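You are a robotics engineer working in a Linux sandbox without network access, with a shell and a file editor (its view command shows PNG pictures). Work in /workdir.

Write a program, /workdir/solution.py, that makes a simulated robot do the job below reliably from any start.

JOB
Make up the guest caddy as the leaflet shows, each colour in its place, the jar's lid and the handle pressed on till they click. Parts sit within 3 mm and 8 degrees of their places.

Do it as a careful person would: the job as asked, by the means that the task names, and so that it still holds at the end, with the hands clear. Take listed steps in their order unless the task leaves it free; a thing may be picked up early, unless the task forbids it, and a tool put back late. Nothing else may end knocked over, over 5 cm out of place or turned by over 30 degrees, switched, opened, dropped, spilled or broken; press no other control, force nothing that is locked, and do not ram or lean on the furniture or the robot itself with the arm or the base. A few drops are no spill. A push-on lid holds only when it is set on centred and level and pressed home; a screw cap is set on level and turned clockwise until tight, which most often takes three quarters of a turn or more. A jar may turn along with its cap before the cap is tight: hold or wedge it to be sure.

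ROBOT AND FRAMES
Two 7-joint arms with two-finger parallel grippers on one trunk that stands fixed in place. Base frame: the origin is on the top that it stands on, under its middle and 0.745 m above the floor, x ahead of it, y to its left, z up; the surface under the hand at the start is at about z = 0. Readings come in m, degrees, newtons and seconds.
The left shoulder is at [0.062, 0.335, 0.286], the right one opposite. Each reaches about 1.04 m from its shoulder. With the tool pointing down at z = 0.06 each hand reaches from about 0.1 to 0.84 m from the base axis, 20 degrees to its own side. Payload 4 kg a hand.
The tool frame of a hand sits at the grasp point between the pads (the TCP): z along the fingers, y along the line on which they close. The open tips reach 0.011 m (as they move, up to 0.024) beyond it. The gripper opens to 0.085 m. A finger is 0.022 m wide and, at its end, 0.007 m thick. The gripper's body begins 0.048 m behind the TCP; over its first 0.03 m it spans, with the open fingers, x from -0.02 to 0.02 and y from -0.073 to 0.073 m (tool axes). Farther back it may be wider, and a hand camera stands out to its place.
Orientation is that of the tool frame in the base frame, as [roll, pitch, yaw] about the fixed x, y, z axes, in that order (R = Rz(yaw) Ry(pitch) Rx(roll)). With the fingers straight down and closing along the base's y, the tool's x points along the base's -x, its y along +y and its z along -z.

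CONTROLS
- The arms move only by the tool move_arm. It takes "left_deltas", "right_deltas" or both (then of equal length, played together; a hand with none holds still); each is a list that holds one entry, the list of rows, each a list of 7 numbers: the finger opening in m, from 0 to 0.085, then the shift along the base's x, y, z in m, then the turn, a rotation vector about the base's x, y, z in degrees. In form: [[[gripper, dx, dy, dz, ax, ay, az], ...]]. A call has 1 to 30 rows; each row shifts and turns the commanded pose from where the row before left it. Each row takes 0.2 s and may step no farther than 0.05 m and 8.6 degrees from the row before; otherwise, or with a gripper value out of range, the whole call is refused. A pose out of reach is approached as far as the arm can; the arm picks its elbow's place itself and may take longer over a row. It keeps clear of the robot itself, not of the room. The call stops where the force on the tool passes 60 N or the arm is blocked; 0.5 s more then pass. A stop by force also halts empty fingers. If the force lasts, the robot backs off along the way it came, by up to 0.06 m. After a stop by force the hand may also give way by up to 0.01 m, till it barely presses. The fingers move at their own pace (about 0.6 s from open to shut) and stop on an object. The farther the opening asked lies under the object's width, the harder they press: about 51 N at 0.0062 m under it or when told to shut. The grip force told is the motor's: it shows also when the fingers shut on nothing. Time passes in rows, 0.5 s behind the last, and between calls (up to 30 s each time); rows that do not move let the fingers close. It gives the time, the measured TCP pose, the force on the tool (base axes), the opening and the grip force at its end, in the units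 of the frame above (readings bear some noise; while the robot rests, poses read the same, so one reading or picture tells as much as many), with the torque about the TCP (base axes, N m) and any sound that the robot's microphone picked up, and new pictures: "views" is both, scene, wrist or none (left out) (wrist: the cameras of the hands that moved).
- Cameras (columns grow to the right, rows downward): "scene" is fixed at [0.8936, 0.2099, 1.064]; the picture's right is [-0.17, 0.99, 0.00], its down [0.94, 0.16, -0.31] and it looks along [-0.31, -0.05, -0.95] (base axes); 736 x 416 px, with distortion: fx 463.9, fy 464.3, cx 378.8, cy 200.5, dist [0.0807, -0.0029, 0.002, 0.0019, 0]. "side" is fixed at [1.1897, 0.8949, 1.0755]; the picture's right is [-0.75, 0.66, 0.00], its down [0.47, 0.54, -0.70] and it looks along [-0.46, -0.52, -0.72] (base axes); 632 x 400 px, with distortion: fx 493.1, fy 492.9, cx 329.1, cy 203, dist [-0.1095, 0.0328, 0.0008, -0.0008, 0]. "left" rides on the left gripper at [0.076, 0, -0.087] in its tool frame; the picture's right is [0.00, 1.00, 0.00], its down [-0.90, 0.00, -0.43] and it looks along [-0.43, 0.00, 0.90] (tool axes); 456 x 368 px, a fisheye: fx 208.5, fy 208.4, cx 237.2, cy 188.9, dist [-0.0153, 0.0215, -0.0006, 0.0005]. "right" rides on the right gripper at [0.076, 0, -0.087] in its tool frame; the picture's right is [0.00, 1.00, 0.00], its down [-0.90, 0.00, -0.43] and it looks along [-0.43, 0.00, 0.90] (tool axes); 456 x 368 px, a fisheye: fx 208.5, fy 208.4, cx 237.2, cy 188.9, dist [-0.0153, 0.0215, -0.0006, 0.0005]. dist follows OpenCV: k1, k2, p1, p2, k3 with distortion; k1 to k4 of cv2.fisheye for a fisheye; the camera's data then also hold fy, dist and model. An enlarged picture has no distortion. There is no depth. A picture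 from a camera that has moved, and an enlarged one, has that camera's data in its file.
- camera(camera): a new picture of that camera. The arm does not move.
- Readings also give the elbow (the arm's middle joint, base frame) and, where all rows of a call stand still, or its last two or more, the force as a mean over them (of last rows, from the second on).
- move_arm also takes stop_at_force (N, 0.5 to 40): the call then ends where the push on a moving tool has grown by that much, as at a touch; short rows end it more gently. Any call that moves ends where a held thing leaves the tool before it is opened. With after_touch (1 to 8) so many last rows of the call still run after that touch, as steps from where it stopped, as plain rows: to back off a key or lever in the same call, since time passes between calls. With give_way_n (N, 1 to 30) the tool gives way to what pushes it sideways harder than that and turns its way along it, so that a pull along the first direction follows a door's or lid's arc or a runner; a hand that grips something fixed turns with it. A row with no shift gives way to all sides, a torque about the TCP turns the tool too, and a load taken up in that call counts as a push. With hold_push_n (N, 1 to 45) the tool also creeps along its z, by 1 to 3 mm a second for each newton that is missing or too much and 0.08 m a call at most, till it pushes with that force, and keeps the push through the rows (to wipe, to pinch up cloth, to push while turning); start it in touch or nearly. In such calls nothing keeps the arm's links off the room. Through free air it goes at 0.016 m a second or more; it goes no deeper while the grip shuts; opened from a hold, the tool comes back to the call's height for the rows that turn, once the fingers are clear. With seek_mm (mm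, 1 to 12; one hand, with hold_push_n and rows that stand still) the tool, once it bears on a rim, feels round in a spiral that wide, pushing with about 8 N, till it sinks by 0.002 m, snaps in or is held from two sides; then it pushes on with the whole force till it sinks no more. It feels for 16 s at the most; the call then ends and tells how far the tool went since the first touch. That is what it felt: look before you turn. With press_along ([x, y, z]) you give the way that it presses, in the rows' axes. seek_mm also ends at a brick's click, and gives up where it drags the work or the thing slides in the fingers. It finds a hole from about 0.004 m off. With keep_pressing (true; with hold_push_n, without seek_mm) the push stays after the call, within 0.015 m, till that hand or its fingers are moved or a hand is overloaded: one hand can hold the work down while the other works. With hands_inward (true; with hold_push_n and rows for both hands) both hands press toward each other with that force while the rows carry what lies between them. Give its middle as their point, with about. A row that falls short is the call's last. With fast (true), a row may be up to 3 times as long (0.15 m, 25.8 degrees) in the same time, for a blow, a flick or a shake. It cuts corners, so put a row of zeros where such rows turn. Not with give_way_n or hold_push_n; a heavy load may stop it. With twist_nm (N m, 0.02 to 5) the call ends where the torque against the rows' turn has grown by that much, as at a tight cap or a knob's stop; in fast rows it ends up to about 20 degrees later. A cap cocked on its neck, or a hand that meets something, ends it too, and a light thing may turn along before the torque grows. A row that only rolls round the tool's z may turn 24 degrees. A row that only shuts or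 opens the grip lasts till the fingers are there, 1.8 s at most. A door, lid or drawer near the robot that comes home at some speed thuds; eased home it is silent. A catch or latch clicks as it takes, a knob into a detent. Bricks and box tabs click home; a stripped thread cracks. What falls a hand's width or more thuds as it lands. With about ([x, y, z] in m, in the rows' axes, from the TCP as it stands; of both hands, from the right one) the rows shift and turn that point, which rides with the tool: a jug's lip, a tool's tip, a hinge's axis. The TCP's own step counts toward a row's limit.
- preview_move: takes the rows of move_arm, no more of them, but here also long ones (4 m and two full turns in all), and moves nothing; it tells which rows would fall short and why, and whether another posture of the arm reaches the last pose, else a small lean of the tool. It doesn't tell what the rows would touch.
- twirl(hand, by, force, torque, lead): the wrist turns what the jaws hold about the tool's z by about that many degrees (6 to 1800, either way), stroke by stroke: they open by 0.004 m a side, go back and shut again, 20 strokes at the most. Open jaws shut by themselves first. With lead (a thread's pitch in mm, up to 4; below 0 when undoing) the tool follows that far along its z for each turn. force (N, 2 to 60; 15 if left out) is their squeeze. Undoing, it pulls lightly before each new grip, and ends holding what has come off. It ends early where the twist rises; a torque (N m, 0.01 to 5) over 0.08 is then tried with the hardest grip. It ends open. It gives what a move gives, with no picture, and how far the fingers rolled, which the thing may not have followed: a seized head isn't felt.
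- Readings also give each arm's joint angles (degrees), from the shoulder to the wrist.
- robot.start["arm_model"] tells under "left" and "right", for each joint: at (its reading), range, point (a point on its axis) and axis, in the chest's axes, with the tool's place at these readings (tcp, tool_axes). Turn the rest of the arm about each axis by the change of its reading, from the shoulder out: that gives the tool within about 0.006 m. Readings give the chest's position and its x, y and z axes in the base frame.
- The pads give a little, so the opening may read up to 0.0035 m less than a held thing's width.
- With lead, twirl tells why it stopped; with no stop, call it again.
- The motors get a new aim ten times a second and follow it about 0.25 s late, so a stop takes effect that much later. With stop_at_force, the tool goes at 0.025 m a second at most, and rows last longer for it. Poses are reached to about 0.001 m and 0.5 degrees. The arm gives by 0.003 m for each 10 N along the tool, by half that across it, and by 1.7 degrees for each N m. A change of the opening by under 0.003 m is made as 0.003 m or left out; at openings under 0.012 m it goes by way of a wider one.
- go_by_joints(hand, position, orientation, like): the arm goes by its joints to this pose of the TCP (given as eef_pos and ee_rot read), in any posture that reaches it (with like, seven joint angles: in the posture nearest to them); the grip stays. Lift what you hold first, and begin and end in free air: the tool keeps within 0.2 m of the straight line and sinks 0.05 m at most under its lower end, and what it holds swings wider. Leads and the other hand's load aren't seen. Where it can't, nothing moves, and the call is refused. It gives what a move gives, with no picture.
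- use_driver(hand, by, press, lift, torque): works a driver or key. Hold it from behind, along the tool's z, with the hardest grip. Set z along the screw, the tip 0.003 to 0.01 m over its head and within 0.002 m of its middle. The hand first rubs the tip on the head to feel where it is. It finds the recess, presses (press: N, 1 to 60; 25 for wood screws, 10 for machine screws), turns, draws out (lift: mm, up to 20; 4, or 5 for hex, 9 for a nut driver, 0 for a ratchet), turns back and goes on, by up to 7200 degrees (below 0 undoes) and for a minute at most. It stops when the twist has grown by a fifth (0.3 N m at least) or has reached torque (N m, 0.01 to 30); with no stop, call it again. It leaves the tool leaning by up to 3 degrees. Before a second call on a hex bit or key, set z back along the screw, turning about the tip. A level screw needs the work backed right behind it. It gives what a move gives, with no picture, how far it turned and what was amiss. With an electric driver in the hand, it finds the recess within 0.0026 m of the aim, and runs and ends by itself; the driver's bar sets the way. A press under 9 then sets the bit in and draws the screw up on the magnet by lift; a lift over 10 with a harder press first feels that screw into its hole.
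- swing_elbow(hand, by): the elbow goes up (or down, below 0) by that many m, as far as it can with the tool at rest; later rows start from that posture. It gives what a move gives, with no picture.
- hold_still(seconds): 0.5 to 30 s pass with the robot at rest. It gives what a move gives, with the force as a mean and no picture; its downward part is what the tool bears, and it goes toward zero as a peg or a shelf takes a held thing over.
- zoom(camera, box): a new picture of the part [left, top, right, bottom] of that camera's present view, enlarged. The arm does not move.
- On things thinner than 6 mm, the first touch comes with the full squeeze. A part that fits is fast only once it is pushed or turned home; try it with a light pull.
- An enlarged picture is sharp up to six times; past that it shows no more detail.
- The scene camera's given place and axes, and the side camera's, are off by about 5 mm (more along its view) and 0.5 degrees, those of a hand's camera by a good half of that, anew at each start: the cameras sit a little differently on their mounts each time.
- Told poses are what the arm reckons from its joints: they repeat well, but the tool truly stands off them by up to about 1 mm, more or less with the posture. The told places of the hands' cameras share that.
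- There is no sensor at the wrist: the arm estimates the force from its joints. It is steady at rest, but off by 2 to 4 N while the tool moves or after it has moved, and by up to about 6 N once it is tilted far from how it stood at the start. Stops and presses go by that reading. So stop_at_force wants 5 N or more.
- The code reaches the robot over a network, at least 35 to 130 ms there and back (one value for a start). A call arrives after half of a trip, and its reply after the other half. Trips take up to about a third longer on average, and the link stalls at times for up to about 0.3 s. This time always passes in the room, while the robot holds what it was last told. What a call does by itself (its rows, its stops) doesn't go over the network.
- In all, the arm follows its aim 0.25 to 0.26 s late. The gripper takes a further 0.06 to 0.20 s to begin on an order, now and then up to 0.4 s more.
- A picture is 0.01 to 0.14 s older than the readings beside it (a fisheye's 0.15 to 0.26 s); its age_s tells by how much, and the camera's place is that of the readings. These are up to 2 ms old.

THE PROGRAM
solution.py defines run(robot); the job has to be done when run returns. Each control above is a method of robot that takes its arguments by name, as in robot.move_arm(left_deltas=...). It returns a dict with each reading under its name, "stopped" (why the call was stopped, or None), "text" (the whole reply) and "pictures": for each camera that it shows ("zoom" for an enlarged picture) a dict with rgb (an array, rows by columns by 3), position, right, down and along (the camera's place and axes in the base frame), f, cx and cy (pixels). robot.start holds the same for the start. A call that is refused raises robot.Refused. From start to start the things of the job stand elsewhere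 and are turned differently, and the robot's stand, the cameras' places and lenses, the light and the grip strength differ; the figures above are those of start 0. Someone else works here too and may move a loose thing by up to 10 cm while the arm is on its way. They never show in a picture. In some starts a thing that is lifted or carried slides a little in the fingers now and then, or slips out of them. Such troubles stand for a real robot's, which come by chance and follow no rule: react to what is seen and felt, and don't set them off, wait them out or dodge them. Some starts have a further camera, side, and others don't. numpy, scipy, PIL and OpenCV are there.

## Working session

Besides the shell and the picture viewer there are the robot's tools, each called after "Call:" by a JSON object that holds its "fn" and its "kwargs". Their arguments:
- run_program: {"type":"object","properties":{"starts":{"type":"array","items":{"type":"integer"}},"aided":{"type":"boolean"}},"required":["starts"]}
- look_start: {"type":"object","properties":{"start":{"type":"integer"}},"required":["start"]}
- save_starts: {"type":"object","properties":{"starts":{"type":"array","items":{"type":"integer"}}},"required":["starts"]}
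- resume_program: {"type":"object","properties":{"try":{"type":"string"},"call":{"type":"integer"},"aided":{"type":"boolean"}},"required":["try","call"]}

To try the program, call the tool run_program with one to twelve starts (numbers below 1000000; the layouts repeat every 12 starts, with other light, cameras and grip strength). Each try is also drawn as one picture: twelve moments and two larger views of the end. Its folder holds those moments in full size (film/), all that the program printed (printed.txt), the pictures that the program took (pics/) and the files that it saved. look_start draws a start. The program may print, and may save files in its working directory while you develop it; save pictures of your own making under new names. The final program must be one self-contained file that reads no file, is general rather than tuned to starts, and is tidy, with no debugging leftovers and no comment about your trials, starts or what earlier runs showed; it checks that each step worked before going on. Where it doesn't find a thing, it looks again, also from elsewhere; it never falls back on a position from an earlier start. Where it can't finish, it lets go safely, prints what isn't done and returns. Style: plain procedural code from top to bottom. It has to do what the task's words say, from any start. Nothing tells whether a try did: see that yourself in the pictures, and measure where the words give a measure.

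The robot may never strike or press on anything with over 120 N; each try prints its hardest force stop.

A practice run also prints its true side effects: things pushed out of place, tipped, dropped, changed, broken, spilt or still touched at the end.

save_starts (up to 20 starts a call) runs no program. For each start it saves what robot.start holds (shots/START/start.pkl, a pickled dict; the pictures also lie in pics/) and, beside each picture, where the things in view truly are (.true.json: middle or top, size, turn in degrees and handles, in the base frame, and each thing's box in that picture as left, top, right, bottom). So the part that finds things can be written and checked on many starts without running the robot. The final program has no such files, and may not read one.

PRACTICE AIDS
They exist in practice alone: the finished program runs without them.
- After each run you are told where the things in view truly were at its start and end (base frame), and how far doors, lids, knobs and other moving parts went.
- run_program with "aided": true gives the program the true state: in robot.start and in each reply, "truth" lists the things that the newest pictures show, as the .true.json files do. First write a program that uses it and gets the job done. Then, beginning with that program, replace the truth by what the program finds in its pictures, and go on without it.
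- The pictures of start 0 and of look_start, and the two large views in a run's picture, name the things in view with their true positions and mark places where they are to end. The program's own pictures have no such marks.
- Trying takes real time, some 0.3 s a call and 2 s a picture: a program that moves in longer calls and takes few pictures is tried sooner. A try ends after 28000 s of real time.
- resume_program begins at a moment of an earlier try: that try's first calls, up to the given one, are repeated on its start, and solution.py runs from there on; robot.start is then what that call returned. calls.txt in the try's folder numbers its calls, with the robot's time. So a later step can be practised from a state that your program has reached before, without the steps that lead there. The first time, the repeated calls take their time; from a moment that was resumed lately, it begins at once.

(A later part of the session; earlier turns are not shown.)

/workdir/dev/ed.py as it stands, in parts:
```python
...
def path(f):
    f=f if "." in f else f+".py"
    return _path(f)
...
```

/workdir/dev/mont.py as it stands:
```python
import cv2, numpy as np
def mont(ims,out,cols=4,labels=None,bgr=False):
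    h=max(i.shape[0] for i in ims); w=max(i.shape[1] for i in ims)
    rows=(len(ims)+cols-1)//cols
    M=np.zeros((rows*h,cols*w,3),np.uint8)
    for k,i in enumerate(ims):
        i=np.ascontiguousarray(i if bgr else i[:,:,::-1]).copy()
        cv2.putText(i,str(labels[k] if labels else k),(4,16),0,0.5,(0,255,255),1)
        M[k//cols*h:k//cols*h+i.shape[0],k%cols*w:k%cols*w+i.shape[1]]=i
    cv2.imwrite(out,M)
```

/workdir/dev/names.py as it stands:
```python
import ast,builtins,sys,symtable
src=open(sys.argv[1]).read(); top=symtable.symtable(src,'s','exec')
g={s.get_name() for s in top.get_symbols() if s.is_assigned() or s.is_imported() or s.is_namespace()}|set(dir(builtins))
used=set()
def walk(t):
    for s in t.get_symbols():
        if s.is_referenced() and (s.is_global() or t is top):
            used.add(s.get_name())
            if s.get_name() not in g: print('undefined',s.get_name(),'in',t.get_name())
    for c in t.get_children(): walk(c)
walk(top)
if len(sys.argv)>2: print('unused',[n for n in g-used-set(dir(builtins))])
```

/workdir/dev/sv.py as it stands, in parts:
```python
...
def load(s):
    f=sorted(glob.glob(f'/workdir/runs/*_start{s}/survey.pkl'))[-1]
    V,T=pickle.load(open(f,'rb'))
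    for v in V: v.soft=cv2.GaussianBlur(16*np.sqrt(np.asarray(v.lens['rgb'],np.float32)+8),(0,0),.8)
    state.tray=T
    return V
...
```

```bash
cd /workdir; python3 - <<'EOF'
import glob,json,sys,cv2,numpy as np
sys.path.insert(0,'dev')
from mont import mont
ims=[];names=[]
for d in sorted(glob.glob('runs/057_start*')):
    fs=sorted(glob.glob(d+'/pics/*_zoom.json'),key=lambda f:int(f.split('/')[-1].split('_')[0]))
    out=[]
    for f in fs:
        j=json.load(open(f)); n=int(f.split('/')[-1].split('_')[0])
        if abs(j['position'][2]-0.298)<0.006 and j['f']<300 and n>80:
            out.append((n,round(j['f']),round(j['position'][2],3))); ims.append(cv2.resize(cv2.imread(f[:-4]+'png'),(456,456))); names.append(d[-2:]+':'+str(n))
    print(d[-7:],out)
if ims: mont(ims[:16],'dev/a.png',4,names[:16],bgr=True)
for d in sorted(glob.glob('runs/052_start1077')):
    fs=sorted(glob.glob(d+'/pics/*_zoom.json'),key=lambda f:int(f.split('/')[-1].split('_')[0]))
    print([(int(f.split('/')[-1].split('_')[0]),round(json.load(open(f))['f']),round(json.load(open(f))['position'][2],3)) for f in fs if 215<int(f.split('/')[-1].split('_')[0])<290])
EOF
```

```text
start73 [(878, 221, 0.295)]
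start74 [(923, 220, 0.295)]
start75 [(747, 283, 0.297), (909, 220, 0.293)]
start76 [(494, 198, 0.298), (931, 220, 0.296)]
start77 [(870, 218, 0.297)]
start78 [(870, 189, 0.298), (982, 220, 0.295)]
start79 [(910, 219, 0.297)]
start80 [(862, 218, 0.295)]
start81 [(592, 227, 0.297), (949, 221, 0.295)]
start82 [(847, 219, 0.297)]
[(217, 753, 1.112), (218, 789, 1.112), (219, 801, 1.112), (221, 391, 0.192), (237, 214, 0.297), (238, 619, 0.297), (239, 530, 0.297), (240, 673, 0.297), (241, 761, 0.297), (242, 570, 0.297), (243, 397, 0.297), (247, 269, 0.296), (252, 324, 0.296), (257, 224, 0.295), (261, 753, 1.112), (262, 789, 1.112), (263, 801, 1.112), (265, 307, 0.142), (278, 202, 0.298), (279, 526, 0.298), (280, 554, 0.298), (281, 248, 0.298), (282, 616, 0.298), (283, 719, 0.298), (284, 510, 0.298), (285, 519, 0.298), (288, 224, 0.297)]
```

```bash
cd /workdir; python3 - <<'EOF'
import glob,json,sys,cv2,numpy as np
sys.path.insert(0,'dev')
from mont import mont
ims=[];names=[]
for s,n in ((75,747),(76,494),(78,870),(81,592)):
    fs=sorted(glob.glob(f'runs/057_start{s}/pics/*.png'),key=lambda f:int(f.split('/')[-1].split('_')[0]))
    ns=[int(f.split('/')[-1].split('_')[0]) for f in fs]; k=ns.index(n)
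    print(s,[f.split('/')[-1][:-4] for f in fs[k-8:k+8]])
    hand=[f for f in fs[:k] if json.load(open(f[:-3]+'json'))['position'][2]<0.8 and 'zoom' in f]
    for f in hand[-3:]+[fs[k],fs[k+1]]:
        ims.append(cv2.resize(cv2.imread(f),(340,340))); names.append(f'{s}:'+f.split('/')[-1][:3])
mont(ims,'dev/a.png',5,names,bgr=True)
EOF
```

```text
75 ['719_zoom', '720_zoom', '730_zoom', '733_zoom', '734_zoom', '735_zoom', '736_left', '737_zoom', '747_zoom', '748_zoom', '751_zoom', '752_zoom', '753_zoom', '757_zoom', '759_zoom', '760_zoom']
76 ['460_zoom', '461_zoom', '471_zoom', '476_zoom', '477_zoom', '478_zoom', '479_left', '480_zoom', '494_zoom', '495_zoom', '500_zoom', '501_zoom', '502_zoom', '503_left', '504_zoom', '512_zoom']
78 ['828_left', '829_zoom', '845_zoom', '846_zoom', '854_zoom', '855_zoom', '856_zoom', '867_zoom', '870_zoom', '871_zoom', '875_zoom', '879_zoom', '884_zoom', '887_zoom', '888_zoom', '889_zoom']
81 ['555_zoom', '556_zoom', '567_zoom', '573_zoom', '574_zoom', '575_zoom', '576_right', '577_zoom', '592_zoom', '593_zoom', '600_zoom', '601_zoom', '602_zoom', '603_left', '604_zoom', '618_zoom']
```

View /workdir/dev/a.png

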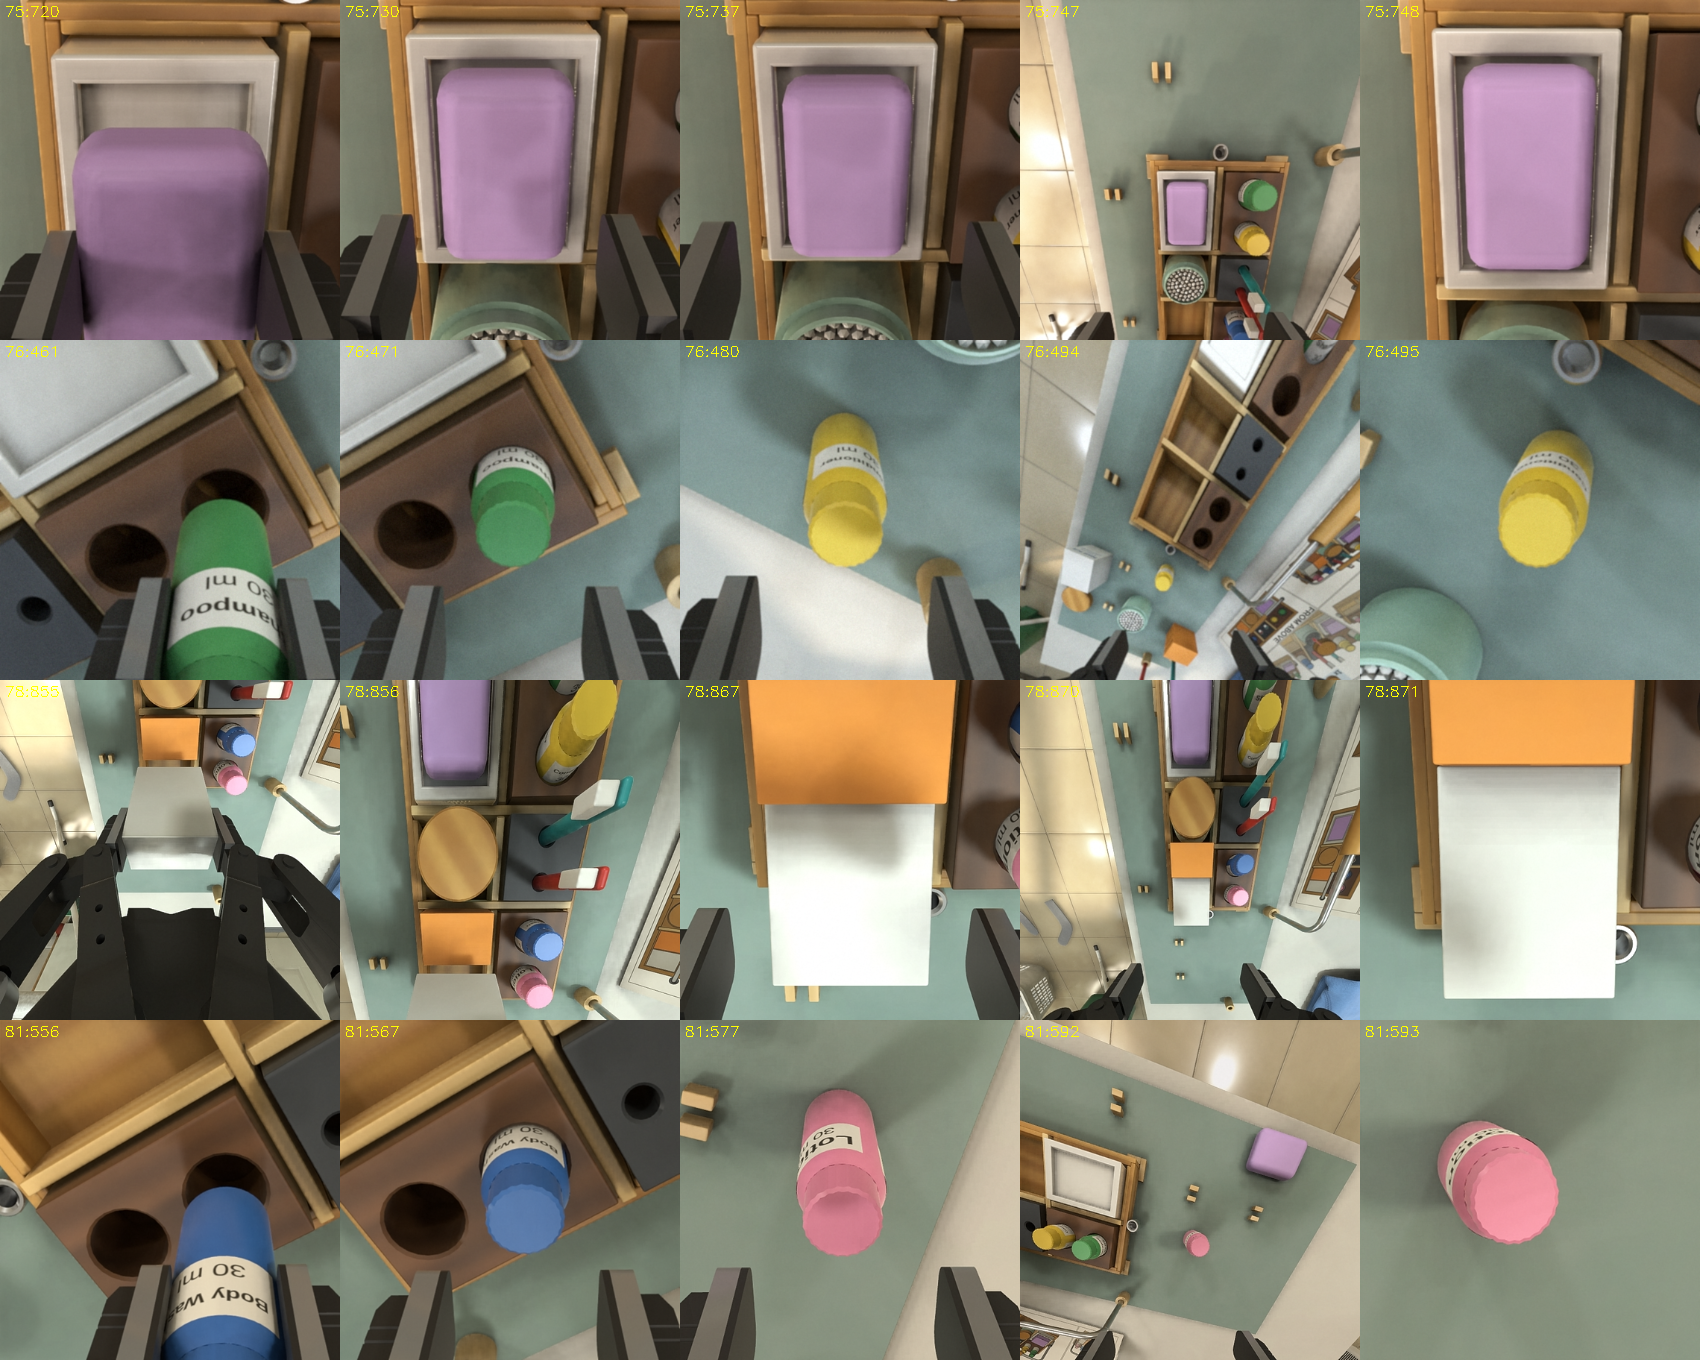

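```bash
cd /workdir; python3 - <<'EOF'
import glob,json,sys,cv2,numpy as np
sys.path.insert(0,'dev')
from mont import mont
fs=sorted(glob.glob('runs/057_start78/pics/*.png'),key=lambda f:int(f.split('/')[-1].split('_')[0]))
sel=[f for f in fs if 845<=int(f.split('/')[-1].split('_')[0])<=952 and json.load(open(f[:-3]+'json'))['position'][2]<0.8]
print([f.split('/')[-1][:-4] for f in sel])
mont([cv2.resize(cv2.imread(f),(300,300)) for f in sel[:24]],'dev/a.png',6,[f.split('/')[-1][:3] for f in sel[:24]],bgr=True)
EOF
cmp solution.py dev/final_057.py && cmp solution.py runs/057_start78/solution.py && echo same
```

```text
['845_zoom', '846_zoom', '854_zoom', '855_zoom', '856_zoom', '867_zoom', '870_zoom', '871_zoom', '875_zoom', '879_zoom', '884_zoom', '890_left', '891_zoom', '908_zoom', '914_zoom', '920_left', '921_zoom', '935_zoom', '936_zoom', '947_zoom', '951_zoom', '952_zoom']
same
```

View /workdir/dev/a.png

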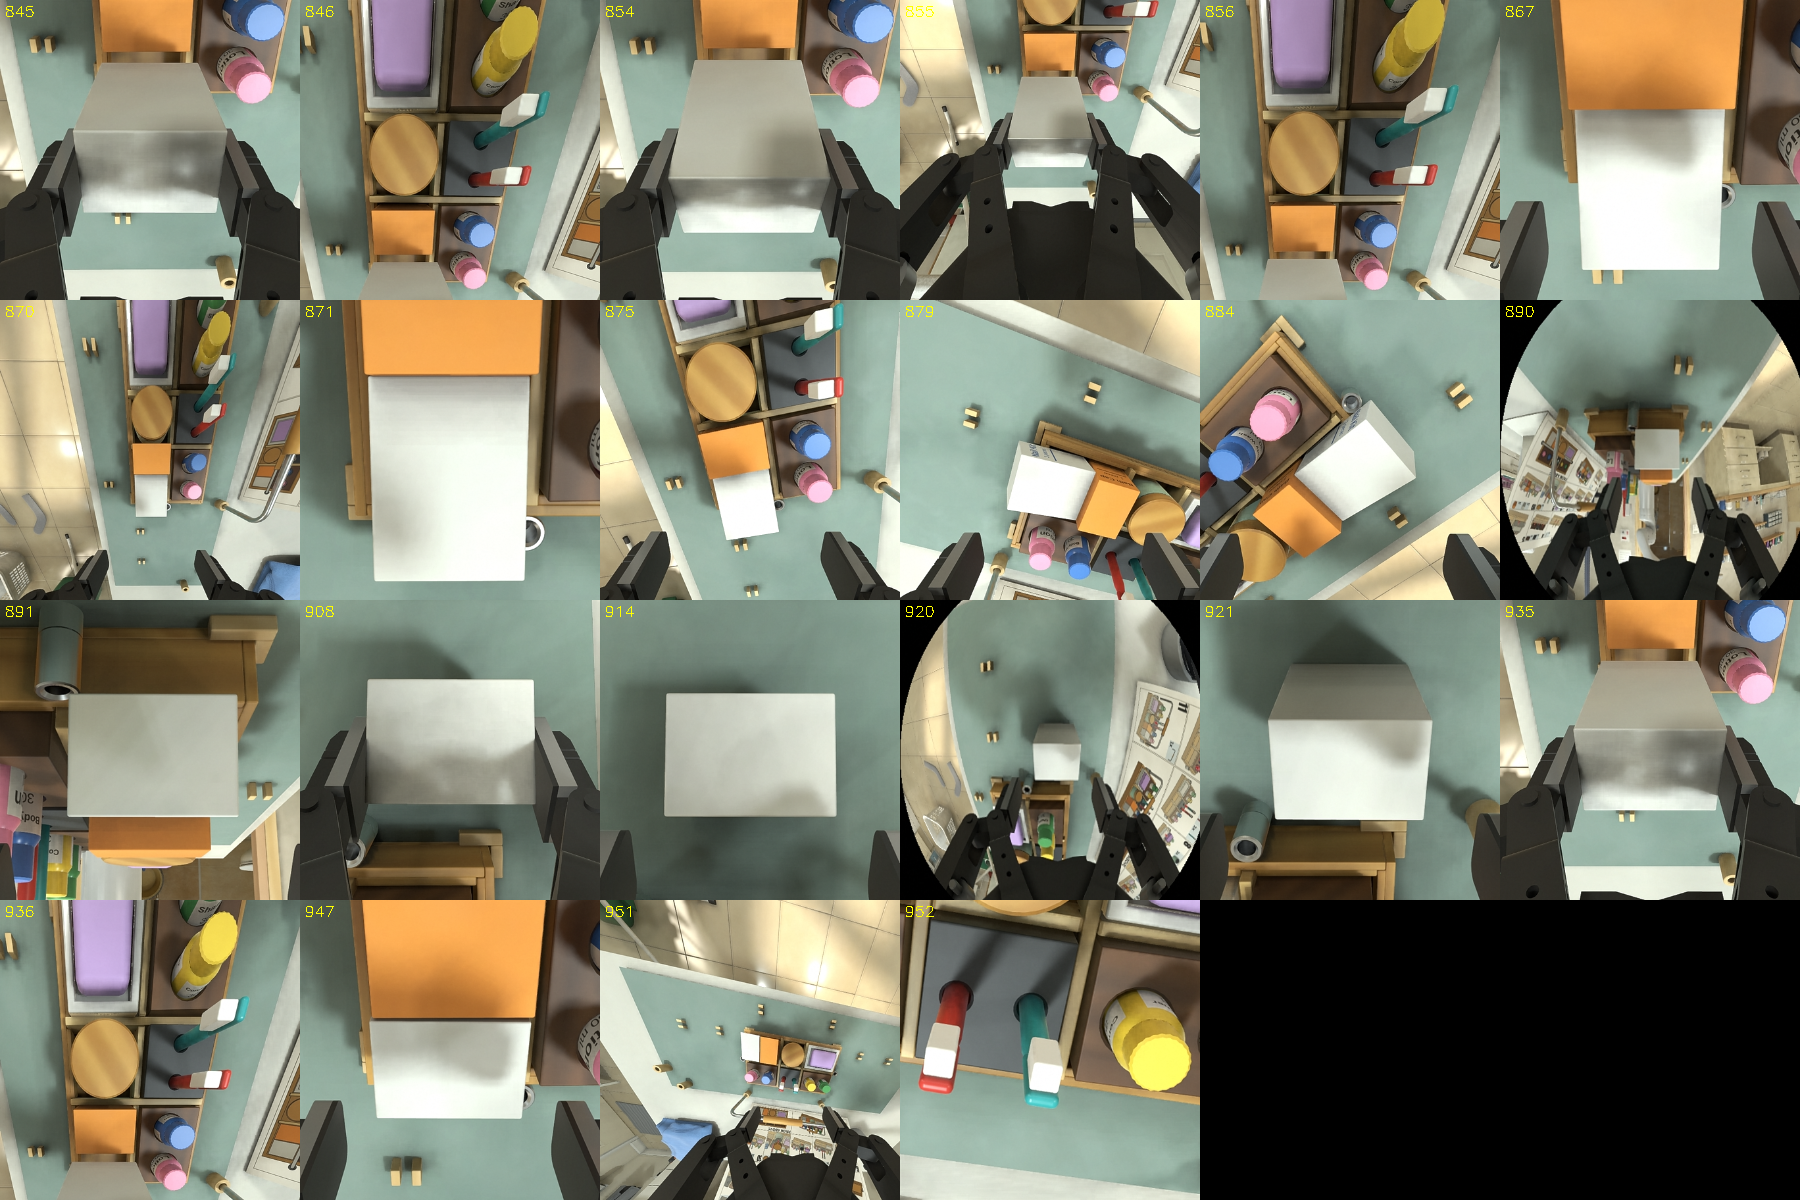

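```bash
cd /workdir; cmp solution.py runs/057_start82/solution.py && echo "identical to the tested file"; python3 dev/names.py solution.py; grep -n -i "trial\|debug\|todo\|earlier run\|layout\|truth\|pickle\|open(\|/workdir" solution.py; grep -n "print(\|^ *#" solution.py | cut -c1-150
```

```text
identical to the tested file
38:# ---------------------------------------------------------------- frames
92:# ---------------------------------------------------------------- models, in mm
183:# What holds a part where it first stands, and stays there.
193:# Points on the slope behind the mat that the leaflet stays behind, in the tray's frame.
302:# ---------------------------------------------------------------- pictures
407:# ---------------------------------------------------------------- fitting a model to pictures
497:# ---------------------------------------------------------------- finding things
522:# Colours as logarithms against the mat's: red over green, blue over green, brightness.
532:# The piece of a model that carries its colour, where that is not the first one.
538:# Marks from which a fit counts as a sighting, and as beyond doubt.
541:# The ways in which a part can rest; the first is upright.
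944:# ---------------------------------------------------------------- moving
1219:# ---------------------------------------------------------------- truing the cameras on the tray
1275:# ---------------------------------------------------------------- choosing a grasp
1277:# Headings of the jaws in a part's frame: closing along its x, along its y, or any way.
1280:# Ways to take a part from its top, the better first: the headings of the jaws, the width between
1281:# them, and where the finger tips' middle lies: y and z (mm).
1297:# Heights over a part's underside at which the finger tips are clear of what stands round its place (mm).
1298:# A part that is held lower is let go there, well inside its place, and slides the last bit.
1736:# ---------------------------------------------------------------- keeping track of the parts
1948:# ---------------------------------------------------------------- taking and putting
1950:# How far the jaws are told to close under the width of the parts that bear no hard grip (mm).
1952:# How far above its place a part's underside is when it is just clear of what takes it (mm).
1955:# How far under its place a part is told to go, where that differs from a light touch (mm).
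2252:# ---------------------------------------------------------------- the job
2349:        print("Stopped:", trouble)
2350:        print("Not done:", ", ".join(part.name for part in state.parts if not part.done))
```

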